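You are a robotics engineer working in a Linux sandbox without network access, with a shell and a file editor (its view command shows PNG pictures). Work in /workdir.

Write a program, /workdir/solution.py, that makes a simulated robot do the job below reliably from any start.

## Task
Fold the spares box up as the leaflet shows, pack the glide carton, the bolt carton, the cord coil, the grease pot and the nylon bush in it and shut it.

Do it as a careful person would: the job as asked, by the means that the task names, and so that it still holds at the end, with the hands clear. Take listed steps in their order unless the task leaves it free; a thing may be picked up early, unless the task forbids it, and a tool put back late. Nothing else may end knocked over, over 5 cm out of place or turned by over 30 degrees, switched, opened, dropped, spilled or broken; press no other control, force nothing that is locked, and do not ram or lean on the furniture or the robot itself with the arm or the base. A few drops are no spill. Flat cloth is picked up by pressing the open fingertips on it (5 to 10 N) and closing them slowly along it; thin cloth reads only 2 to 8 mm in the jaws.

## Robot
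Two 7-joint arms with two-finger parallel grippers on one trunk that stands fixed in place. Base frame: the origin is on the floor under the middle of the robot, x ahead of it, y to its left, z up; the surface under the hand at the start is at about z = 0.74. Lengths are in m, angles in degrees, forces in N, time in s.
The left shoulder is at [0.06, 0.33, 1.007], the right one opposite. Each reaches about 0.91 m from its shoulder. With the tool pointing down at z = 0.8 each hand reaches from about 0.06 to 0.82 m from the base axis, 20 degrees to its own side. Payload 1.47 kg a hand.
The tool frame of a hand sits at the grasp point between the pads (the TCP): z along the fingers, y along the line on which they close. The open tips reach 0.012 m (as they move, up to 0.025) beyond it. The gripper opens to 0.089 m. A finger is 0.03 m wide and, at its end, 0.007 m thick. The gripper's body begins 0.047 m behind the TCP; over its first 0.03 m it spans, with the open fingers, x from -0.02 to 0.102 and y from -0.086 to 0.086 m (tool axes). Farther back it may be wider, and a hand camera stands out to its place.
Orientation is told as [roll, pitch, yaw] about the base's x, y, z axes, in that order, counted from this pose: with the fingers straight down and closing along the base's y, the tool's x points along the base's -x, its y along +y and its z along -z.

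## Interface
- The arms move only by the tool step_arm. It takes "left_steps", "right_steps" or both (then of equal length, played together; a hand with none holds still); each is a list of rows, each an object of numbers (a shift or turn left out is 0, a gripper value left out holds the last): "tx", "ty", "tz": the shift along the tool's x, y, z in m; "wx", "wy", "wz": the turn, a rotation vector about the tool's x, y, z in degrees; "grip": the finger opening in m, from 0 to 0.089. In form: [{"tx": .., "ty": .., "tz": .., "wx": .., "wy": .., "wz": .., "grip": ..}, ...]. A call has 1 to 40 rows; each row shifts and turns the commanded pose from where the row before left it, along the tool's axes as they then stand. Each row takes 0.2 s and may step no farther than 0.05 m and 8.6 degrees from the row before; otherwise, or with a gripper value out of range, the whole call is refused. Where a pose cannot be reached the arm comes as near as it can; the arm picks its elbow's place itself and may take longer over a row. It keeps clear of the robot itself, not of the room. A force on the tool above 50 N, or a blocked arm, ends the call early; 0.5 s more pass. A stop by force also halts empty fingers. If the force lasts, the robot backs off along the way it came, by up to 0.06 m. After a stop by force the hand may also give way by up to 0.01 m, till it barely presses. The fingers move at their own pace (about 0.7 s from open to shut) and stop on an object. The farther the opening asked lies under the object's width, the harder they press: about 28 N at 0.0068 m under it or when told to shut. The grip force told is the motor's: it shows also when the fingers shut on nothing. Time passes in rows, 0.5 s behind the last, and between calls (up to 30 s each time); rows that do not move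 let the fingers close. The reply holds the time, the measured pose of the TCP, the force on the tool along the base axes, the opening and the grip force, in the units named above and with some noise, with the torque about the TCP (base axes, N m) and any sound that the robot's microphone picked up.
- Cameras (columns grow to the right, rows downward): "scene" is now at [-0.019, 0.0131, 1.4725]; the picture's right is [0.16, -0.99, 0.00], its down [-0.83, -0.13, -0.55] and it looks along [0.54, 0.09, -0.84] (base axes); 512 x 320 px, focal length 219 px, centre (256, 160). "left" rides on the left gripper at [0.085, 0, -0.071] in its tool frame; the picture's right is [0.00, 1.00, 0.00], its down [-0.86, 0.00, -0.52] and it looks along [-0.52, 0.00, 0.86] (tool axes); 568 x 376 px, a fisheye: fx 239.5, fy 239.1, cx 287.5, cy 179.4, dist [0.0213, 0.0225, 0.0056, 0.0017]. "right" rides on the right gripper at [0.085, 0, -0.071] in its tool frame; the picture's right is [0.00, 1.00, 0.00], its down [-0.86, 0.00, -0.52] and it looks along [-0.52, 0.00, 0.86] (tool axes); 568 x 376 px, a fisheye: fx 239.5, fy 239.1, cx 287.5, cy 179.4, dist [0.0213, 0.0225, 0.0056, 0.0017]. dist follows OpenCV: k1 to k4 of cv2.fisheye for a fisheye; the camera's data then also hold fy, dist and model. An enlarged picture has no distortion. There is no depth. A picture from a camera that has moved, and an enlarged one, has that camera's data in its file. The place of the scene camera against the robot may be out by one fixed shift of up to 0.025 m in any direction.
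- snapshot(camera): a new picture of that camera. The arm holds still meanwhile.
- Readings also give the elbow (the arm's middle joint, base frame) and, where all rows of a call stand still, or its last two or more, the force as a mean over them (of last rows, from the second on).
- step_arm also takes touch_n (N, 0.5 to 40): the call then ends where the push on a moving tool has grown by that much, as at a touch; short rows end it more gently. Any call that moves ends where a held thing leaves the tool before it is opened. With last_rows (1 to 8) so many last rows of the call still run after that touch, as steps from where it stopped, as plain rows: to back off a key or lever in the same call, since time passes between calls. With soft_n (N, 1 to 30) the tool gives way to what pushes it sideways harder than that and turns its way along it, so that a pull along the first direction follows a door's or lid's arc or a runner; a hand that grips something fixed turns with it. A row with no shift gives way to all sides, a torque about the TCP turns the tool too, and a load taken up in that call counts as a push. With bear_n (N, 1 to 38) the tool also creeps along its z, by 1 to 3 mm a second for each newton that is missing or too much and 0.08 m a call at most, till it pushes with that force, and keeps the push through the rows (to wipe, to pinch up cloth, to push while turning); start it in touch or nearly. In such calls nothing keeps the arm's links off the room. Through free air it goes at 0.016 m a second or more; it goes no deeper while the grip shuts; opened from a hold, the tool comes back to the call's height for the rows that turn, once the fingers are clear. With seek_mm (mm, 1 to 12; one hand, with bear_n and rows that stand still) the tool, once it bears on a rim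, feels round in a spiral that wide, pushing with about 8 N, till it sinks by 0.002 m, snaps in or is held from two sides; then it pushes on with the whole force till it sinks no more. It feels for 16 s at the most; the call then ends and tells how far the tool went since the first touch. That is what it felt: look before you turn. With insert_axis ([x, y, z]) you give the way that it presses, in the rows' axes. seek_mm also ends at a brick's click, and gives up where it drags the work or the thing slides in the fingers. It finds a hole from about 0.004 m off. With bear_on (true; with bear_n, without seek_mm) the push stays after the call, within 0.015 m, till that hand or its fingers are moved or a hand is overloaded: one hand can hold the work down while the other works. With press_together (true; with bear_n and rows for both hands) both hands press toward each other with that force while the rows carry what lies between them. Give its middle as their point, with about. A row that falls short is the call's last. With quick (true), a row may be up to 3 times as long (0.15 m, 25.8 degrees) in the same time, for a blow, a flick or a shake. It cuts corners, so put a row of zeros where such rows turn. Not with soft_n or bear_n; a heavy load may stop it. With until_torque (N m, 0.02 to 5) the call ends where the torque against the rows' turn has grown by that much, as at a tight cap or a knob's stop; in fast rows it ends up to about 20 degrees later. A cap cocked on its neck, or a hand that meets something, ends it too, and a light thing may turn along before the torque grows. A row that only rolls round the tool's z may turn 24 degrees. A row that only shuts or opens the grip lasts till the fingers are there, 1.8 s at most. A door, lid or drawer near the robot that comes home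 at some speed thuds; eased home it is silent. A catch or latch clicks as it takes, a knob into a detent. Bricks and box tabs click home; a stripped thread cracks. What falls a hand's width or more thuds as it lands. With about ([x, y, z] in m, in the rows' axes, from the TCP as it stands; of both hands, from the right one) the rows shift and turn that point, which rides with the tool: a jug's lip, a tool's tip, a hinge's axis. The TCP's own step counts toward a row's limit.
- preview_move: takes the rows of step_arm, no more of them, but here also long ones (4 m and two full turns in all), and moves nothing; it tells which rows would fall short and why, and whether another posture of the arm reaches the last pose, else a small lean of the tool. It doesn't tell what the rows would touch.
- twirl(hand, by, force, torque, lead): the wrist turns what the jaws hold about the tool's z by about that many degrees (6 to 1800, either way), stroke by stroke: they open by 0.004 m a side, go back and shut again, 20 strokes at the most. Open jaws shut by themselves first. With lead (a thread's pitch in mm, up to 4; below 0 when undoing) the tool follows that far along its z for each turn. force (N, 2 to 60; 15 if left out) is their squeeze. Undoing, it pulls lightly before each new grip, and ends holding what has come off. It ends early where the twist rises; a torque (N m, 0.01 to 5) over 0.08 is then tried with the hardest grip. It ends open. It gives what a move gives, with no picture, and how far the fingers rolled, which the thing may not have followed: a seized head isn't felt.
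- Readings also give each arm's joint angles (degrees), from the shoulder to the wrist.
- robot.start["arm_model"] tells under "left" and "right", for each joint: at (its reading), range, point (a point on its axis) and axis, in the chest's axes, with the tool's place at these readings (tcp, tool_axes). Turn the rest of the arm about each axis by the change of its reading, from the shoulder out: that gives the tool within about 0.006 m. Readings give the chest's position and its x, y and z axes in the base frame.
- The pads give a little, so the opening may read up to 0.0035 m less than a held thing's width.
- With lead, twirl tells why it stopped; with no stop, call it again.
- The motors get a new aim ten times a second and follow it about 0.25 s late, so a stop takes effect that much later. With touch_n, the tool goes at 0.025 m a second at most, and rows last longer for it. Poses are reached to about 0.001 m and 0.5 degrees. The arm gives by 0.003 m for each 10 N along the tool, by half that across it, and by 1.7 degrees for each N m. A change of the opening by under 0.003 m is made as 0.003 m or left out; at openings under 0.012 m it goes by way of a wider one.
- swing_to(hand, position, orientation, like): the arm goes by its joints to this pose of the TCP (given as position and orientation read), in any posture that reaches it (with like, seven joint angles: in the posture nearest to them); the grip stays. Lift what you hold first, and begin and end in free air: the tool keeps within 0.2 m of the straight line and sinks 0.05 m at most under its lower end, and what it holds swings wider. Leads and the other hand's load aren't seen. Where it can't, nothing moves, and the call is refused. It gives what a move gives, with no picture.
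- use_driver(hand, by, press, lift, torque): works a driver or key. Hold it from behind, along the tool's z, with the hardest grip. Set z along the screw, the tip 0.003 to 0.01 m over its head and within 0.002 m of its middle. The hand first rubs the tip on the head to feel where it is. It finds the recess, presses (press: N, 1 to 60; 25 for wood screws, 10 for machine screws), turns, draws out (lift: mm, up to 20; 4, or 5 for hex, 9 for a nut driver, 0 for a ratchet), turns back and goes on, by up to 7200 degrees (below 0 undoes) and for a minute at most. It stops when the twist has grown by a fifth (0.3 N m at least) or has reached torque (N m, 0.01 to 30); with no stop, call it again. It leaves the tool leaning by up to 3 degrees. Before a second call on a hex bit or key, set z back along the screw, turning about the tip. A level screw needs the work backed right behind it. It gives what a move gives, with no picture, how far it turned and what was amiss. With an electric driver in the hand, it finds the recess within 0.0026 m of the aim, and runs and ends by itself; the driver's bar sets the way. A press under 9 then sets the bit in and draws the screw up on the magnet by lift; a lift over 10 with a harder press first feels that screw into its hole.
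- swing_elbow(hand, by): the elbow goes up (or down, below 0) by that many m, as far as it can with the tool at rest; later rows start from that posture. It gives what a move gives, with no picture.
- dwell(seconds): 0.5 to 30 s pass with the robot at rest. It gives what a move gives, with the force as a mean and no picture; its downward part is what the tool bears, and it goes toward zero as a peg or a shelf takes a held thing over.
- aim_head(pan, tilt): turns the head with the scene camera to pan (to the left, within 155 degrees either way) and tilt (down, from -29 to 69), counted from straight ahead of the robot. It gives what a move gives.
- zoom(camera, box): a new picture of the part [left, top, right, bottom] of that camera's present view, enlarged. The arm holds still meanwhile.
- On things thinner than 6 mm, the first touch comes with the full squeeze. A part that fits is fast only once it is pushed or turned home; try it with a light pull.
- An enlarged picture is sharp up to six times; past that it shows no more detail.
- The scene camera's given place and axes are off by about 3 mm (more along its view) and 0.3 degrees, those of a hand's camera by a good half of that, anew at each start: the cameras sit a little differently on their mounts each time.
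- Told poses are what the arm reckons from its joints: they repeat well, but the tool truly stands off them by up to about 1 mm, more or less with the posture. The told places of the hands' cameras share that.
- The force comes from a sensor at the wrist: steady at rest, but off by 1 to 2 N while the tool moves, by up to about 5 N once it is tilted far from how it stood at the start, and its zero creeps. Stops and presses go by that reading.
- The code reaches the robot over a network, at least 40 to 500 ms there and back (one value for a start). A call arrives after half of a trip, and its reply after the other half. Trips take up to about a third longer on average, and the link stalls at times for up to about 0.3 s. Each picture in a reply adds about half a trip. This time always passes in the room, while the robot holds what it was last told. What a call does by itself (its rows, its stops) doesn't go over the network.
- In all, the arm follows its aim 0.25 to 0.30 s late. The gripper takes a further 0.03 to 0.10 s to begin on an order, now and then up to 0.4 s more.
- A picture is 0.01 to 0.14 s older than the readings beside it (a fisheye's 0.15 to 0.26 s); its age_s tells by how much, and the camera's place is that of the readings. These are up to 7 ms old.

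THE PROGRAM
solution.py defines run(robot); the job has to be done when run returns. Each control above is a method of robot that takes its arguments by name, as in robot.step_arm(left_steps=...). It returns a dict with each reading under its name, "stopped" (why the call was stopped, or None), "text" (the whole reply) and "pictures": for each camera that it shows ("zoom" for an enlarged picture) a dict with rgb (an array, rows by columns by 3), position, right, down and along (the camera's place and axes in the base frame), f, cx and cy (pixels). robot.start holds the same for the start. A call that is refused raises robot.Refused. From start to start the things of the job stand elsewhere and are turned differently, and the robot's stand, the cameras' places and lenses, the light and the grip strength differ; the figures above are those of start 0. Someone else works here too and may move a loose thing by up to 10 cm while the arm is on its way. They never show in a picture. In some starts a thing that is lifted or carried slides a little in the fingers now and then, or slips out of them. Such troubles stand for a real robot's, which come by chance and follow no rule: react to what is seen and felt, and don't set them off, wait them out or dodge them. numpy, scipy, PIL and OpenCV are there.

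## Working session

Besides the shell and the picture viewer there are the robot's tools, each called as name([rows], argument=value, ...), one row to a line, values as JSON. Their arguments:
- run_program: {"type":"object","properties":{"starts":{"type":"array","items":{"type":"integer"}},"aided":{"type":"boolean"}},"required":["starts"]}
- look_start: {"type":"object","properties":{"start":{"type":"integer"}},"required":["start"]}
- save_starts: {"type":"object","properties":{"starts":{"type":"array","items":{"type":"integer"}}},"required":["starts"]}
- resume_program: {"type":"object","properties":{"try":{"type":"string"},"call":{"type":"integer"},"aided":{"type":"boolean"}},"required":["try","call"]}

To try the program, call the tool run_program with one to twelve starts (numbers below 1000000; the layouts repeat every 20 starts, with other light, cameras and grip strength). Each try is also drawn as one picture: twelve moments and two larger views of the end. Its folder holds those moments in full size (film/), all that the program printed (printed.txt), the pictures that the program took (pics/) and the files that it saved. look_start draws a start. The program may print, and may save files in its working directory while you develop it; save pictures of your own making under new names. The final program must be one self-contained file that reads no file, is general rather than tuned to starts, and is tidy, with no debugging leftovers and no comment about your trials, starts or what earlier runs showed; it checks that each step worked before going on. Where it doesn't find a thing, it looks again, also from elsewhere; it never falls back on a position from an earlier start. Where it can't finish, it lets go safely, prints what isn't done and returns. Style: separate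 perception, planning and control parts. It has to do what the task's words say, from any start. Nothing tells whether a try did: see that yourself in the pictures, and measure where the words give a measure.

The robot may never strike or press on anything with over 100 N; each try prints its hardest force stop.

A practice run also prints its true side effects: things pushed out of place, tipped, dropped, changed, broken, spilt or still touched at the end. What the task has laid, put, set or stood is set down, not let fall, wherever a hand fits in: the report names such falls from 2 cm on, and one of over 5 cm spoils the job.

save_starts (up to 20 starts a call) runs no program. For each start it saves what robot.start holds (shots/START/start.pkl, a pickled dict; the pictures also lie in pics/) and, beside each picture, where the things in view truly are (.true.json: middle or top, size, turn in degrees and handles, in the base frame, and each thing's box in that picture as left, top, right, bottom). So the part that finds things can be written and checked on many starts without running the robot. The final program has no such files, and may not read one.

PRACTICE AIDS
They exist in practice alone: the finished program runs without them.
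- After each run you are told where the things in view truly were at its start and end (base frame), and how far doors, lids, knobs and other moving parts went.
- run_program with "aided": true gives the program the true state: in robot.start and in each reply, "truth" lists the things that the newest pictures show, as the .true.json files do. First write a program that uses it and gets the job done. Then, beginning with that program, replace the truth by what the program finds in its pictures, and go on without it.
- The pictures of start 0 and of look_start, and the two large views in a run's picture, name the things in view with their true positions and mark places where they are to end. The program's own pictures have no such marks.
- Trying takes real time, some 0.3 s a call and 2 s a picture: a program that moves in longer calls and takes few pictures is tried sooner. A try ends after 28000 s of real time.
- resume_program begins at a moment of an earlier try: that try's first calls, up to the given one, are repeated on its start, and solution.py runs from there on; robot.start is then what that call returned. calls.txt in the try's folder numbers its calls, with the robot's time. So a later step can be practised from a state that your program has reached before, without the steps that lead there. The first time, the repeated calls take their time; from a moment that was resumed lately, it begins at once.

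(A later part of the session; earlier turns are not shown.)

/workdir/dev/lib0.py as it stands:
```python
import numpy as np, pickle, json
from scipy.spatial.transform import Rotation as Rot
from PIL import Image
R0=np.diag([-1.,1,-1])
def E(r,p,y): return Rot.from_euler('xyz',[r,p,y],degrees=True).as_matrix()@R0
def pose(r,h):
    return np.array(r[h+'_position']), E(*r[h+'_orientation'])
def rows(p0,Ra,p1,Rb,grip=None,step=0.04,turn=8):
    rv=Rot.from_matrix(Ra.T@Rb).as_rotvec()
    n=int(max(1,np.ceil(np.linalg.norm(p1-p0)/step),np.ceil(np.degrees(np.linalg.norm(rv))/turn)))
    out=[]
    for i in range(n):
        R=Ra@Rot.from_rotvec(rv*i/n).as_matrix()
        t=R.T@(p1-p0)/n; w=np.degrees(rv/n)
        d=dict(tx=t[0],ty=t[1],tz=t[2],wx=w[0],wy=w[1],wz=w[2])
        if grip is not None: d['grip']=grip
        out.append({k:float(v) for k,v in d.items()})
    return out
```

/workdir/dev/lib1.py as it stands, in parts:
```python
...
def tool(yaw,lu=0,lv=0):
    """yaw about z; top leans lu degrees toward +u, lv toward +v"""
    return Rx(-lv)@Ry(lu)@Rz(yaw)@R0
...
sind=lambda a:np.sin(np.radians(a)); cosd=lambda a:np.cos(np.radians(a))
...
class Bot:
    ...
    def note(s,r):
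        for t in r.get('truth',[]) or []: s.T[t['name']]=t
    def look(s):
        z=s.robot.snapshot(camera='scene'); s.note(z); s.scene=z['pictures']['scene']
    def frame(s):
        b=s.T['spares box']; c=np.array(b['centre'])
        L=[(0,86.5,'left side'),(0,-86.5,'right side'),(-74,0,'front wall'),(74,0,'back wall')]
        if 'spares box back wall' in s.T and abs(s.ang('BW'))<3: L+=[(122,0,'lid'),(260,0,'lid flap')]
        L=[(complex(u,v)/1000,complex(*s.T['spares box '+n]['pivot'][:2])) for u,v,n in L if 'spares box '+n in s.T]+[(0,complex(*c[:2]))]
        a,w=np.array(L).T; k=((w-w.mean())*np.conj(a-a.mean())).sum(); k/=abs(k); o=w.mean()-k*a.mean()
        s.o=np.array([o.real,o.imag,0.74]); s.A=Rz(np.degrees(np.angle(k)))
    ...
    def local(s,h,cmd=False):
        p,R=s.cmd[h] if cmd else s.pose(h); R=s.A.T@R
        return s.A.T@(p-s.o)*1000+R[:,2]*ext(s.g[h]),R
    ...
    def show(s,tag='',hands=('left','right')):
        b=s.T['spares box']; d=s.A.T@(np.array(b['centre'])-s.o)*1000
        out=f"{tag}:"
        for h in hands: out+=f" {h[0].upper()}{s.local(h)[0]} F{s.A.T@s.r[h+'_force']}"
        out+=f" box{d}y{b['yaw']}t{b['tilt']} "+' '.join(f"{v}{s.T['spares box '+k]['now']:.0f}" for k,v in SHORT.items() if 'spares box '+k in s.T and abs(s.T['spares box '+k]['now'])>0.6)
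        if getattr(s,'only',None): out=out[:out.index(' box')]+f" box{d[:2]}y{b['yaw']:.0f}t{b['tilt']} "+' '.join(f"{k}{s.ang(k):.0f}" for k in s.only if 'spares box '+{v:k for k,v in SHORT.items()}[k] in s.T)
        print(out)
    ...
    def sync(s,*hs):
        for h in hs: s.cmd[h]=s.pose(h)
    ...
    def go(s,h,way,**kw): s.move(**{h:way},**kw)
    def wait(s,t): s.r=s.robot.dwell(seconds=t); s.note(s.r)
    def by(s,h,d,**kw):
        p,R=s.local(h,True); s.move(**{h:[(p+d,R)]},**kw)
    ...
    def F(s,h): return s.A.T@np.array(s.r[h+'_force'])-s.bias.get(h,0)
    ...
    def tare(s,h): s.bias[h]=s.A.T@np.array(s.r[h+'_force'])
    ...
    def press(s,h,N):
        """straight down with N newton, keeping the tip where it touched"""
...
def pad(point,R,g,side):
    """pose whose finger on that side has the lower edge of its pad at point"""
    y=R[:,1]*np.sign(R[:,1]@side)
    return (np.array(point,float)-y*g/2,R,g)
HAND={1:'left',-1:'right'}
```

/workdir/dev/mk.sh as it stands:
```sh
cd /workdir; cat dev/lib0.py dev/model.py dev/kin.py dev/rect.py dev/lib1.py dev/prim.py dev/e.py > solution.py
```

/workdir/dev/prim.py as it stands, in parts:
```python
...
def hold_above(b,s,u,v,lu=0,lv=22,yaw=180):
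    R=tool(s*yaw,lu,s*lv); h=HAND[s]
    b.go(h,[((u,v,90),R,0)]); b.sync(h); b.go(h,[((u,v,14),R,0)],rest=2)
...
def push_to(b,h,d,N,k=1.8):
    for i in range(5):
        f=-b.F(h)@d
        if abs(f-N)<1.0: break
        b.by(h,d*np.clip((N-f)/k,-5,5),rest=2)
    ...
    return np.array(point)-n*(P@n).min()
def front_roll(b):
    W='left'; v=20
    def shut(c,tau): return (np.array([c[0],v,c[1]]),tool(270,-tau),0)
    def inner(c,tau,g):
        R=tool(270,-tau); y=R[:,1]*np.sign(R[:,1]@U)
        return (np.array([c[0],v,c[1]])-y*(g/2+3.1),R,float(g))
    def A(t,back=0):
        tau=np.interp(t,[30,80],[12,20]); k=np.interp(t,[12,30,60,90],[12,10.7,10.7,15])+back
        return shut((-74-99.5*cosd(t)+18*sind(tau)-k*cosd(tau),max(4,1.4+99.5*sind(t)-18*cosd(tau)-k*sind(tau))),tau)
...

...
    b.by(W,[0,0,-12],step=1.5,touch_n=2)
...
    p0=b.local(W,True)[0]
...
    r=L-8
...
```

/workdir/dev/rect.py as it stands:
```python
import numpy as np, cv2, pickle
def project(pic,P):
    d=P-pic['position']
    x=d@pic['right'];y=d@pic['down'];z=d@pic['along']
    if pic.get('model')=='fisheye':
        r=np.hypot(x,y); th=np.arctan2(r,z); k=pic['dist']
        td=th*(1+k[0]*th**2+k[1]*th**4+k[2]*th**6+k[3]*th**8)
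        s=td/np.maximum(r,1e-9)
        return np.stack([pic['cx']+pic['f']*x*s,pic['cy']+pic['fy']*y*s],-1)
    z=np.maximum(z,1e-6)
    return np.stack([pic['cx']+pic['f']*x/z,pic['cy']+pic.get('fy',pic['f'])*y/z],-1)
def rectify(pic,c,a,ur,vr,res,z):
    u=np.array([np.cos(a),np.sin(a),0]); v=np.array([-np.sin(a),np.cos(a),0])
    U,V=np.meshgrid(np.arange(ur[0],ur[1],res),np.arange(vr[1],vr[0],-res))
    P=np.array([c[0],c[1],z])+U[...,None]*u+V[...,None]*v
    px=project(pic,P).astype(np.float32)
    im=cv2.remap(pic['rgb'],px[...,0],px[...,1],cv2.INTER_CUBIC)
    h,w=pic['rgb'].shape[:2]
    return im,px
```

resume_program(try="028_start12", call=114, aided=true)

```text
start 12: the program ran to its end; ended at 357 s after 12 calls; force stops 0; side effects: spares box right side is still touched; picture: runs/029_start12/film.png
truly, at the start (base frame, m): spares box middle [0.454, 0.195, 0.741], turned -91.0 degrees; glide carton middle [0.504, -0.051, 0.759], turned -92.0 degrees; spares box inside top [0.455, 0.195, 0.743], turned -91.0 degrees; bolt carton middle [0.501, -0.144, 0.759], turned -92.0 degrees; cord coil middle [0.588, -0.099, 0.758], turned -92.0 degrees; grease pot middle [0.419, -0.048, 0.759], turned -92.0 degrees; nylon bush middle [0.416, -0.138, 0.759], turned -92.0 degrees; spares board middle [0.503, -0.096, 0.744], turned -92.0 degrees; spares box front wall middle [0.355, 0.197, 0.741], turned to -0.0 degrees (shut 90.0, open 0.0); spares box wall top middle [0.328, 0.197, 0.741], turned to -0.0 degrees (shut 90.0, open 0.0); spares box right side middle [0.452, 0.085, 0.741], turned to 0.0 degrees (shut 90.0, open 0.0); spares box left side middle [0.455, 0.306, 0.741], turned to 0.0 degrees (shut 90.0, open 0.0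); spares box inner wall middle [0.301, 0.197, 0.741], turned to -0.0 degrees (shut 90.0, open 0.0); spares box right front ear middle [0.352, 0.086, 0.741], turned to -0.0 degrees (shut 90.0, open 0.0); spares box back wall middle [0.552, 0.194, 0.741], turned to -0.0 degrees (shut 90.0, open 0.0); spares box left front ear middle [0.355, 0.307, 0.741], turned to -0.0 degrees (shut 90.0, open 0.0)
truly, at the end (base frame, m): spares box middle [0.5, 0.184, 0.741], turned -90.0 degrees; glide carton middle [0.504, -0.051, 0.759], turned -92.0 degrees; spares box inside top [0.502, 0.184, 0.743], turned -90.0 degrees; bolt carton middle [0.501, -0.144, 0.759], turned -92.0 degrees; cord coil middle [0.588, -0.099, 0.758], turned -92.0 degrees; grease pot middle [0.419, -0.048, 0.759], turned -92.0 degrees; nylon bush middle [0.416, -0.138, 0.759], turned -92.0 degrees; spares box inner wall middle [0.433, 0.184, 0.768], turned to 103.1 degrees (shut 90.0, open 0.0); spares box front wall middle [0.426, 0.184, 0.766], turned to 89.6 degrees (shut 90.0, open 0.0); spares box wall top middle [0.429, 0.184, 0.79], turned to 75.8 degrees (shut 90.0, open 0.0); spares box left front ear middle [0.429, 0.242, 0.766], turned to 89.6 degrees (shut 90.0, open 0.0); spares box right back ear middle [0.568, 0.125, 0.765], turned to 95.6 degrees (shut 90.0, open 0.0); spares box right side middle [0.5, 0.098, 0.766], turned to 90.0 degrees (shut 90.0, open 0.0); spares box right front ear middle [0.429, 0.127, 0.765], turned to 89.6 degrees (shut 90.0, open 0.0); spares box left side middle [0.5, 0.271, 0.766], turned to 88.5 degrees (shut 90.0, open 0.0); spares box back wall middle [0.599, 0.184, 0.741], turned to 0.0 degrees (shut 90.0, open 0.0)
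truly, parts that move: spares box front wall turns from 90 (shut) to 0 (open) degrees: -0 at the start, -0 to 91.4 on the way, 89.6 at the end; spares box wall top turns from 90 (shut) to 0 (open) degrees: -0 at the start, -0 to 97.3 on the way, 75.8 at the end; spares box right side turns from 90 (shut) to 0 (open) degrees: 0 at the start, 0 to 90.3 on the way, 90 at the end; spares box left side turns from 90 (shut) to 0 (open) degrees: 0 at the start, 0 to 90.1 on the way, 88.5 at the end; spares box inner wall turns from 90 (shut) to 0 (open) degrees: -0 at the start, -0 to 109.2 on the way, 103.1 at the end; spares box right front ear turns from 90 (shut) to 0 (open) degrees: -0 at the start, -0 to 111 on the way, 89.6 at the end; spares box back wall turns from 90 (shut) to 0 (open) degrees: -0 at the start, -0 to 5 on the way, 0 at the end; spares box left front ear turns from 90 (shut) to 0 (open) degrees: -0 at the start, -0 to 98.5 on the way, 89.6 at the end
low: L[-58.8  19.9   9.2] F[-3.2  0.   6.8] box[ 0.  -0.2]y-90t0 LS90 LFE91 RFE90 FW90 WT97 IW53
    0.0353 2.6 [89.5, 97.1, 52.7]
28: L[-62.6  19.8   8.6] F[-2.3  0.   4.8] box[ 0.  -0.2]y-90t0 LS90 LFE90 RFE90 FW90 WT97 IW60
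    0.0269 3.9 [89.7, 97.1, 59.9]
24: L[-63.   19.8   8.3] F[-0.9  0.3  4. ] box[ 0.  -0.2]y-90t0 LS90 LFE90 RFE90 FW90 WT97 IW61
    0.026 6.1 [89.5, 96.8, 61.0]
21: L[-64.8  19.8   8.5] F[0.3 0.1 3.1] box[ 0.  -0.2]y-90t0 LS90 LFE90 RFE90 FW89 WT93 IW68
    0.0239 12.1 [88.7, 92.7, 67.8]
18: L[-65.6  19.9   8.6] F[ 1.3 -2.5  2.3] box[ 0.  -0.2]y-90t0 LS89 LFE90 RFE90 FW89 WT88 IW75
    0.0225 14.1 [88.6, 87.7, 75.2]
15: L[-67.2  20.3   8.8] F[ 2.3 -2.3  1.7] box[-1.  -0.2]y-90t0 LS89 LFE90 RFE90 FW89 WT82 IW85
    0.0195 16.0 [88.7, 81.5, 84.8]
shut: L[-69.   20.1   9.3] F[-1.6 -1.3  7.3] box[-1.  -0.2]y-90t0 LS88 LFE90 RFE90 FW89 WT73 IW98
    0.0155 21.8 [89.2, 73.4, 98.0]
up: L[-70.7  20.6  12. ] F[-2.5 -1.  -5.1] box[ 1.  -0.2]y-90t1 LS88 LFE90 RFE90 FW90 WT71 IW109
    0.0097 28.1 [89.9, 71.0, 109.2]
down: L[-69.6  19.9   8.9] F[-4.6  1.   4.7] box[ 2.  -0.2]y-90t0 LS88 LFE90 RFE90 FW90 WT71 IW109
    0.0097 27.8 [90.0, 71.3, 108.9]
open: L[-68.1  20.   10.6] F[ 0.1 -0.5 -0.5] box[ 0.  -1.2]y-90t0 LS88 LFE90 RFE90 FW90 WT76 IW103
    0.0363 0.1 [89.6, 75.7, 103.2]
```

```bash
cd /workdir
python3 - <<'E'
s=open('dev/prim.py').read()
a=s.index('def front_roll')
s+='''
def release_wall(b,s):
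    h=HAND[s]; p,R=b.local(h,True); b.go(h,[(p,R,24)],rest=2); b.sync(h); b.by(h,[0,0,90])
def flap_fold(b,W,hinge,out,yaw,L,over,hold,H,hpos,hs):
    """edge-lift a flat panel of length L about the hinge point, out = outward unit vector"""
    g=40; hinge=np.array(hinge,float)
    T=lambda a:tool(yaw,a*out[0],a*out[1])
    R=T(6); P=lambda d,z:hinge+out*d+Z*z
    b.go(W,[pad(P(L+7,100),R,g,out)]); b.sync(W)
    if hpos is not None: hold_above(b,hs,*hpos)
    b.go(W,[pad(P(L+7,7),R,g,out)],rest=2); b.tare(W)
    b.by(W,[0,0,-12],step=1.5,touch_n=2)
    if hpos is not None: b.press(H,26)
    b.by(W,-out*12-Z*0.3,step=2,rest=2); push_to(b,W,-out,11); b.show('in',[W])
    p0=b.local(W,True)[0]
    b.go(W,[(p0-out*L*(1-cosd(t))+Z*L*sind(t),R) for t in np.arange(2,41,2)],rest=2); b.show('lift',[W])
    b.by(W,out*24,step=5); b.sync(W)
    r=L-8
    c=lambda t:pad(P(r*cosd(t)+1.4*sind(t),1.4+r*sind(t)-1.4*cosd(t)),T(np.interp(t,[90,134],[4,15])),float(np.interp(t,[20,70],[44,22])),out)
    b.go(W,[pad(P(L+8,3),R,44,out)],step=10)
    b.go(W,[pad(P(L-3,3),R,44,out)]+[c(t) for t in np.r_[np.arange(15,over,5),over]],step=4,rest=2); b.show('over',[W])
    if hold: b.wait(hold)
    b.go(W,[c(t) for t in np.arange(over-10,over*0.5-5,-10)]+[pad(P(L,45),R,36,out),pad(P(L,100),R,36,out)]); b.show('done',[W])
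'''
open('dev/prim.py','w').write(s)
E
cat > dev/e.py <<'E'
def run(robot):
    b=Bot(robot); b.look(); b.frame(); b.only='LS FW WT IW'.split(); W='left'
    b.g['right']=0; b.grip=b.local('right')
    b.by(W,[0,0,70]); R=tool(180)
    b.go(W,[((-70,20,80),tool(270),0),((-66,20,80),R,0)]); b.sync(W); b.go(W,[((-66,20,58),R,0)],rest=2)
    for N in (8,16,28):
        if N==8: b.tare(W)
        for k in range(4):
            f=b.F(W)[2]
            if f>N-1.5: break
            b.by(W,[0,0,-min(5,(N-f)/2.5)],step=1.5,rest=2)
        b.show(N,[W])
    b.by(W,[0,0,60],step=10); b.sync(W); b.show('top',[W])
    b.go(W,[((0,150,130),tool(180))])
    o=b.o.copy(); p,R=b.local('right',True); b.o=np.array([0.42,0.185,0.74]); b.go('right',[(p+[0,0,1],R)],step=10); release_wall(b,-1); b.look(); b.frame()
    b.only='BW LID LW RW FL'.split()
    b.go('left',[((200,100,160),tool(180))]); b.robot.snapshot(camera='left'); b.note(b.robot.snapshot(camera='left')); b.show('look')
    b.go('left',[((270,0,130),tool(180))]); b.pics.append(b.robot.snapshot(camera='left')['pictures']['left'])
    b.go('left',[((200,80,130),tool(180))]); b.pics.append(b.robot.snapshot(camera='left')['pictures']['left'])
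    b.frame(); pickle.dump((b.pics,b.o,b.A,b.T),open('geo.pkl','wb'))
    b.go('left',[((200,150,130),tool(180))])
E
sh dev/mk.sh
```

```text
(no output)
```

resume_program(try="029_start12", call=126, aided=true)

```text
start 12: the program ran to its end; ended at 395 s after 25 calls; force stops 0; side effects: none; picture: runs/030_start12/film.png
truly, at the start (base frame, m): spares box middle [0.454, 0.195, 0.741], turned -91.0 degrees; glide carton middle [0.504, -0.051, 0.759], turned -92.0 degrees; spares box inside top [0.455, 0.195, 0.743], turned -91.0 degrees; bolt carton middle [0.501, -0.144, 0.759], turned -92.0 degrees; cord coil middle [0.588, -0.099, 0.758], turned -92.0 degrees; grease pot middle [0.419, -0.048, 0.759], turned -92.0 degrees; nylon bush middle [0.416, -0.138, 0.759], turned -92.0 degrees; spares board middle [0.503, -0.096, 0.744], turned -92.0 degrees; spares box front wall middle [0.355, 0.197, 0.741], turned to -0.0 degrees (shut 90.0, open 0.0); spares box wall top middle [0.328, 0.197, 0.741], turned to -0.0 degrees (shut 90.0, open 0.0); spares box right side middle [0.452, 0.085, 0.741], turned to 0.0 degrees (shut 90.0, open 0.0); spares box left side middle [0.455, 0.306, 0.741], turned to 0.0 degrees (shut 90.0, open 0.0); spares box inner wall middle [0.301, 0.197, 0.741], turned to -0.0 degrees (shut 90.0, open 0.0); spares box right front ear middle [0.352, 0.086, 0.741], turned to -0.0 degrees (shut 90.0, open 0.0); spares box back wall middle [0.552, 0.194, 0.741], turned to -0.0 degrees (shut 90.0, open 0.0); spares box left front ear middle [0.355, 0.307, 0.741], turned to -0.0 degrees (shut 90.0, open 0.0)
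truly, at the end (base frame, m): spares box middle [0.419, 0.184, 0.741], turned -90.0 degrees; glide carton middle [0.504, -0.051, 0.759], turned -92.0 degrees; spares box inside top [0.421, 0.184, 0.743], turned -90.0 degrees; bolt carton middle [0.501, -0.144, 0.759], turned -92.0 degrees; cord coil middle [0.588, -0.099, 0.758], turned -92.0 degrees; grease pot middle [0.419, -0.048, 0.759], turned -92.0 degrees; nylon bush middle [0.416, -0.138, 0.759], turned -92.0 degrees; spares box right back ear middle [0.487, 0.125, 0.765], turned to 95.6 degrees (shut 90.0, open 0.0); spares box right side middle [0.419, 0.098, 0.766], turned to 90.1 degrees (shut 90.0, open 0.0); spares box right front ear middle [0.348, 0.127, 0.765], turned to 89.6 degrees (shut 90.0, open 0.0); spares box left lid wing middle [0.613, 0.285, 0.742], turned to 0.1 degrees (shut 90.0, open 0.0); spares box back wall middle [0.517, 0.185, 0.741], turned to 0.0 degrees (shut 90.0, open 0.0); spares box wall top middle [0.348, 0.184, 0.79], turned to 89.9 degrees (shut 90.0, open 0.0); spares box inner wall middle [0.352, 0.184, 0.766], turned to 89.2 degrees (shut 90.0, open 0.0); spares box front wall middle [0.345, 0.184, 0.766], turned to 89.4 degrees (shut 90.0, open 0.0); spares box left back ear middle [0.487, 0.245, 0.766], turned to 95.8 degrees (shut 90.0, open 0.0)
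truly, parts that move: spares box front wall turns from 90 (shut) to 0 (open) degrees: -0 at the start, -0 to 90.7 on the way, 89.4 at the end; spares box wall top turns from 90 (shut) to 0 (open) degrees: -0 at the start, -0 to 97.3 on the way, 89.9 at the end; spares box right side turns from 90 (shut) to 0 (open) degrees: 0 at the start, 0 to 90.3 on the way, 90.1 at the end; spares box left side turns from 90 (shut) to 0 (open) degrees: 0 at the start, 0 to 90.1 on the way, 89.3 at the end; spares box inner wall turns from 90 (shut) to 0 (open) degrees: -0 at the start, -0 to 109.2 on the way, 89.2 at the end; spares box right front ear turns from 90 (shut) to 0 (open) degrees: -0 at the start, -0 to 91 on the way, 89.6 at the end; spares box back wall turns from 90 (shut) to 0 (open) degrees: -0 at the start, -0 to 0.7 on the way, 0 at the end; spares box left front ear turns from 90 (shut) to 0 (open) degrees: -0 at the start, -0 to 90.8 on the way, 89.6 at the end
  # heard: click, click
8: L[-65.3  19.9  51.8] F[-1.5  0.8  7. ] box[ 0.  -0.2]y-90t0 LS89 FW90 WT81 IW98
16: L[-64.4  19.8  51.2] F[-5.   1.2 17.3] box[ 0.  -0.2]y-90t0 LS89 FW91 WT86 IW93
28: L[-64.1  19.8  50.8] F[-9.7  3.  28. ] box[ 0.  -0.2]y-90t0 LS89 FW91 WT90 IW90
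top: L[-66.2  20.2 100.4] F[ 0.1 -0.5 -0.4] box[ 0.  -0.2]y-90t0 LS89 FW89 WT90 IW89
look: L[199.9 100.1 159.3] F[-0.  -0.6 -0.6] R[ 43.3 -86.2 102.8] F[0.2 0.4 0.2] box[-0.  -0.4]y-90t0 BW0 LW0 RW0
```

```bash
cd /workdir; python3 - <<'E'
import pickle,numpy as np,cv2,sys
sys.path.insert(0,'dev'); from rect import *
pics,o,A,T=pickle.load(open('runs/030_start12/geo.pkl','rb'))
a=np.arctan2(A[1,0],A[0,0])
for k,t in T.items():
    if 'pivot' in t and ('lid' in k or 'back' in k): print(k,np.round(A.T@(np.array(t['pivot'])-o)*1000,1),np.round(A.T@(np.array(t['centre'])-o)*1000,1),[np.round(A.T@(np.array(h)-o)*1000,1) for h in t.get('handles',[])],t['now'])
out=[]
for p in pics[:1]:
    im,_=rectify(p,o,a,(0.06,0.32),(-0.14,0.14),0.0003,0.743)
    im=im.copy()
    for u in range(60,320,20):
        x=int((u-60)/0.3); cv2.line(im,(x,0),(x,8),(255,0,0)); cv2.putText(im,str(u),(x,22),0,0.4,(255,0,0))
    for v in range(-140,140,20):
        y=int((140-v)/0.3); cv2.line(im,(0,y),(8,y),(255,0,0)); cv2.putText(im,str(v),(10,y+4),0,0.4,(255,0,0))
    out.append(im)
cv2.imwrite('/tmp/a.png',np.hstack(out)[...,::-1])
E
```

```text
spares box right back ear [ 70.8 -86.6  26. ] [ 67.8 -59.6  25. ] [array([ 65.9, -39.6,  21. ])] 95.6
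spares box back wall [74.   0.4  1. ] [98.   0.3  1. ] [] 0.0
spares box left back ear [71.2 86.4 26. ] [68.2 60.4 26. ] [array([66.1, 39.4, 16. ])] 95.8
spares box right lid wing [191.8 -81.9   1. ] [ 194.7 -100.     2. ] [array([ 205.7, -114. ,    2. ])] 0.2
spares box left lid wing [191.2  82.1   1. ] [194.3 100.    2. ] [array([205.3, 114. ,   2. ])] 0.1
spares box lid flap [ 2.6e+02 -1.0e-01  1.0e+00] [ 2.8e+02 -2.0e-01  1.0e+00] [array([ 2.92e+02, -2.00e-01,  1.00e+00])] 0.0
spares box lid [122.    0.2   2. ] [1.91e+02 1.00e-01 1.00e+00] [] -0.0
```

View /tmp/a.png

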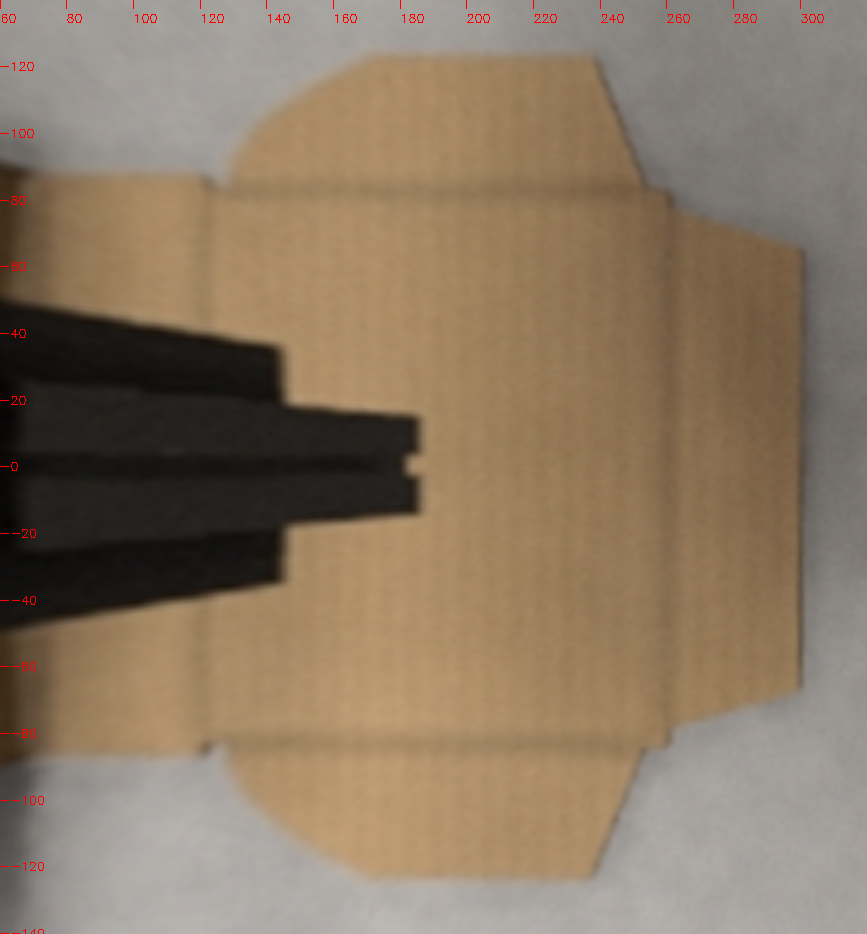

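```bash
cd /workdir; ls; ls dev; cat dev/mk.sh; wc -l dev/*.py
```

```text
dev
pics
runs
shots
solution.py
start0
blank.npy
e.py
kin.py
lib0.py
lib1.py
mk.sh
model.py
prim.py
rect.py
cd /workdir; cat dev/lib0.py dev/model.py dev/kin.py dev/rect.py dev/lib1.py dev/prim.py dev/e.py > solution.py
   21 dev/e.py
   38 dev/kin.py
   18 dev/lib0.py
  143 dev/lib1.py
    1 dev/model.py
  131 dev/prim.py
   19 dev/rect.py
  371 total
```

```bash
cd /workdir; cat dev/lib0.py dev/lib1.py
```

```text
import numpy as np, pickle, json
from scipy.spatial.transform import Rotation as Rot
from PIL import Image
R0=np.diag([-1.,1,-1])
def E(r,p,y): return Rot.from_euler('xyz',[r,p,y],degrees=True).as_matrix()@R0
def pose(r,h):
    return np.array(r[h+'_position']), E(*r[h+'_orientation'])
def rows(p0,Ra,p1,Rb,grip=None,step=0.04,turn=8):
    rv=Rot.from_matrix(Ra.T@Rb).as_rotvec()
    n=int(max(1,np.ceil(np.linalg.norm(p1-p0)/step),np.ceil(np.degrees(np.linalg.norm(rv))/turn)))
    out=[]
    for i in range(n):
        R=Ra@Rot.from_rotvec(rv*i/n).as_matrix()
        t=R.T@(p1-p0)/n; w=np.degrees(rv/n)
        d=dict(tx=t[0],ty=t[1],tz=t[2],wx=w[0],wy=w[1],wz=w[2])
        if grip is not None: d['grip']=grip
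        out.append({k:float(v) for k,v in d.items()})
    return out
np.set_printoptions(precision=1,suppress=True,linewidth=160)
def best_posture(K,p,R,near=None,n=24,seed=0):
    rng=np.random.default_rng(seed); best=None
    for k in range(n):
        q=np.radians([70,-30,-50,115,-20,70,0])+rng.normal(0,1,7)*np.radians([40,15,40,10,40,20,100])
        q,ok=K.ik(p,R,np.clip(q,K.lo,K.hi),centre=0.3)
        if not ok: continue
        P=K.fk(q)[2]
        margin=np.minimum(q-K.lo,K.hi-q).min()
        sc=min(margin,0.7)+1.5*min(P[3][2]-1.0,0.22)+1.0*min(P[3][1]*K.sign-0.33,0.1)
        if best is None or sc>best[0]: best=(sc,q)
    return None if best is None else best[1]
def rpy(R): return [float(x) for x in Rot.from_matrix(R@R0).as_euler('xyz',degrees=True)]
def Rx(a): return Rot.from_euler('x',a,degrees=True).as_matrix()
def Ry(a): return Rot.from_euler('y',a,degrees=True).as_matrix()
def Rz(a): return Rot.from_euler('z',a,degrees=True).as_matrix()
def tool(yaw,lu=0,lv=0):
    """yaw about z; top leans lu degrees toward +u, lv toward +v"""
    return Rx(-lv)@Ry(lu)@Rz(yaw)@R0
def ext(g): return float(np.interp(g,[0,10,20,30,40,50,60,75,89],[24.3,24.7,24.7,24.4,23.7,22.6,21,17.3,12.2]))
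sind=lambda a:np.sin(np.radians(a)); cosd=lambda a:np.cos(np.radians(a))
SHORT={'left side':'LS','right side':'RS','left front ear':'LFE','right front ear':'RFE','left back ear':'LBE','right back ear':'RBE','front wall':'FW','wall top':'WT','inner wall':'IW','back wall':'BW','lid':'LID','left lid wing':'LW','right lid wing':'RW','lid flap':'FL'}
class Bot:
    def __init__(s,robot):
        s.robot=robot; s.r=robot.start; s.T={}; s.pics=[]; s.note(s.r)
        s.K={h:Kin(robot.start if 'arm_model' in robot.start else MODEL,h) for h in ('left','right')}
        s.cmd={h:pose(s.r,h) for h in ('left','right')}
        s.g={h:s.r[h+'_grip_width']*1000 for h in ('left','right')}
        s.scene=None
    def note(s,r):
        for t in r.get('truth',[]) or []: s.T[t['name']]=t
    def look(s):
        z=s.robot.snapshot(camera='scene'); s.note(z); s.scene=z['pictures']['scene']
    def frame(s):
        b=s.T['spares box']; c=np.array(b['centre'])
        L=[(0,86.5,'left side'),(0,-86.5,'right side'),(-74,0,'front wall'),(74,0,'back wall')]
        if 'spares box back wall' in s.T and abs(s.ang('BW'))<3: L+=[(122,0,'lid'),(260,0,'lid flap')]
        L=[(complex(u,v)/1000,complex(*s.T['spares box '+n]['pivot'][:2])) for u,v,n in L if 'spares box '+n in s.T]+[(0,complex(*c[:2]))]
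        a,w=np.array(L).T; k=((w-w.mean())*np.conj(a-a.mean())).sum(); k/=abs(k); o=w.mean()-k*a.mean()
        s.o=np.array([o.real,o.imag,0.74]); s.A=Rz(np.degrees(np.angle(k)))
    def pose(s,h): return pose(s.r,h)
    def local(s,h,cmd=False):
        p,R=s.cmd[h] if cmd else s.pose(h); R=s.A.T@R
        return s.A.T@(p-s.o)*1000+R[:,2]*ext(s.g[h]),R
    def W(s,p): return s.o+s.A@np.array(p)/1000
    def world(s,p,R,g): return s.W(np.array(p,float)-R[:,2]*ext(g)),s.A@R
    def show(s,tag='',hands=('left','right')):
        b=s.T['spares box']; d=s.A.T@(np.array(b['centre'])-s.o)*1000
        out=f"{tag}:"
        for h in hands: out+=f" {h[0].upper()}{s.local(h)[0]} F{s.A.T@s.r[h+'_force']}"
        out+=f" box{d}y{b['yaw']}t{b['tilt']} "+' '.join(f"{v}{s.T['spares box '+k]['now']:.0f}" for k,v in SHORT.items() if 'spares box '+k in s.T and abs(s.T['spares box '+k]['now'])>0.6)
        if getattr(s,'only',None): out=out[:out.index(' box')]+f" box{d[:2]}y{b['yaw']:.0f}t{b['tilt']} "+' '.join(f"{k}{s.ang(k):.0f}" for k in s.only if 'spares box '+{v:k for k,v in SHORT.items()}[k] in s.T)
        print(out)
    def expand(s,h,way,step,turn):
        p,R=s.cmd[h]; out=[]
        for w in way:
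            Rl=w[1] if len(w)>1 and w[1] is not None else s.A.T@R
            g=w[2] if len(w)>2 else None
            if g is not None: s.g[h]=g
            p1,R1=s.world(w[0],Rl,s.g[h]); rv=rotvec(R.T@R1)
            n=int(max(1,np.ceil(np.linalg.norm(p1-p)*1000/step),np.ceil(np.degrees(np.linalg.norm(rv))/turn)))
            out+=[(p+(p1-p)*i/n,R@Rot.from_rotvec(rv*i/n).as_matrix(),g) for i in range(1,n+1)]; p,R=p1,R1
        return out
    def sync(s,*hs):
        for h in hs: s.cmd[h]=s.pose(h)
    def send(s,paths,**kw):
        st={}
        for h,path in paths.items():
            p,R=s.cmd[h]; st[h+'_steps']=[]
            for p1,R1,g in path:
                t=R.T@(p1-p); w=np.degrees(rotvec(R.T@R1)); t*=min(1,0.049/max(np.linalg.norm(t),1e-9)); w*=min(1,8.5/max(np.linalg.norm(w),1e-9))
                d=dict(zip(('tx','ty','tz','wx','wy','wz'),map(float,np.r_[t,w]))) if np.linalg.norm(t)>1e-7 or np.linalg.norm(w)>1e-5 else {}
                if g is not None: d['grip']=float(g)/1000
                st[h+'_steps'].append(d); p,R=p+R@t,R@Rot.from_rotvec(np.radians(w)).as_matrix()
            s.cmd[h]=(p,R)
        s.r=s.robot.step_arm(**st,**kw); s.note(s.r)
        extra=[l for l in s.r['text'].split('\n') if not l.startswith(('clock','left_','right_','chest','head','left joints','right joints'))]
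        if extra and 'touch_n' not in kw: print('  #',' '.join(extra)[:200])
    def move(s,left=None,right=None,step=40,turn=8,rest=0,**kw):
        import re
        rw={h:s.expand(h,w,step,turn) for h,w in (('left',left),('right',right)) if w}
        n=max(map(len,rw.values()))+rest
        for h in rw: rw[h]=rw[h]+[rw[h][-1][:2]+(None,)]*(n-len(rw[h]))
        i=0
        while i<n:
            idle={h:s.cmd[h] for h in s.cmd if h not in rw}
            s.send({h:w[i:i+40] for h,w in rw.items()},**kw)
            if not s.r['stopped']: i+=40; continue
            why=s.r['stopped']; txt=s.r['text']; s.sync('left','right')
            for h,c in idle.items():
                if np.linalg.norm(c[0]-s.cmd[h][0])>0.003:
                    p=s.cmd[h][0]; s.send({h:[(p+(c[0]-p)*min(1,k/4),c[1],None) for k in range(1,7)]})
            if 'left the tool' not in txt: break
            i+=int(re.search(r'stopped in row (\d+)',txt).group(1))-1 or 1
        for h in rw:
            p1,R1=s.pose(h); e=(p1-s.cmd[h][0])*1000
            ea=np.degrees(np.linalg.norm(rotvec(R1@s.cmd[h][1].T)))
            if np.linalg.norm(e)>3+np.linalg.norm(s.r[h+'_force'])/1.0 or ea>6:
                if 'touch_n' not in kw: print('  !',h,s.A.T@e,round(ea,1))
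                s.cmd[h]=(p1,R1)
    def go(s,h,way,**kw): s.move(**{h:way},**kw)
    def wait(s,t): s.r=s.robot.dwell(seconds=t); s.note(s.r)
    def by(s,h,d,**kw):
        p,R=s.local(h,True); s.move(**{h:[(p+d,R)]},**kw)
    def swing(s,h,tip,R):
        p,R=s.world(tip,R,s.g[h])
        q=best_posture(s.K[h],np.array(p),R)
        s.r=s.robot.swing_to(hand=h,position=[float(x) for x in p],orientation=rpy(R),like=[float(x) for x in np.degrees(q)])
        s.cmd[h]=s.pose(h)
        print('swing',h,np.round(np.degrees(q)),s.r['stopped'])
    def zoom_at(s,cam,P,half,tag=''):
        if cam=='scene':
            if s.scene is None: s.look()
            pic=s.scene
        else:
            p,R=s.pose(cam)
            pic=dict(position=p+R@[0.085,0,-0.071],right=R@[0,1,0],down=R@[-0.856,0,-0.517],along=R@[-0.517,0,0.856],f=239.5,fy=239.5,cx=287.5,cy=179.4,model='fisheye',dist=[0.0213,0.0225,0.0056,0.0017])
        W,H=(512,320) if cam=='scene' else (568,376)
        cx,cy=project(pic,s.W(P)); hx=half*1.6 if cam=='scene' else half
        box=[int(max(0,cx-hx)),int(max(0,cy-half)),int(min(W,cx+hx)),int(min(H,cy+half))]
        z=s.robot.zoom(camera=cam,box=box); s.note(z)
        s.pics.append((tag,z['pictures']['zoom'],{k:v for k,v in s.r.items() if k.startswith(('left','right'))}))
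        return z['pictures']['zoom']
    def F(s,h): return s.A.T@np.array(s.r[h+'_force'])-s.bias.get(h,0)
    bias={}
    def tare(s,h): s.bias[h]=s.A.T@np.array(s.r[h+'_force'])
    def ang(s,k): return s.T['spares box '+{v:k for k,v in SHORT.items()}[k]]['now']
    def press(s,h,N):
        """straight down with N newton, keeping the tip where it touched"""
        s.tare(h); s.by(h,[0,0,-15],step=1.5,touch_n=2)
        p0=s.local(h)[0]
        for k in range(8):
            f=s.F(h)
            if abs(f[2]-N)<1.5: break
            s.by(h,[f[0]/6,f[1]/6,-np.clip((N-f[2])/3,-4,4)],rest=2)
        s.slid=s.local(h)[0]-p0

U,V,Z=np.eye(3)
def pad(point,R,g,side):
    """pose whose finger on that side has the lower edge of its pad at point"""
    y=R[:,1]*np.sign(R[:,1]@side)
    return (np.array(point,float)-y*g/2,R,g)
HAND={1:'left',-1:'right'}
```

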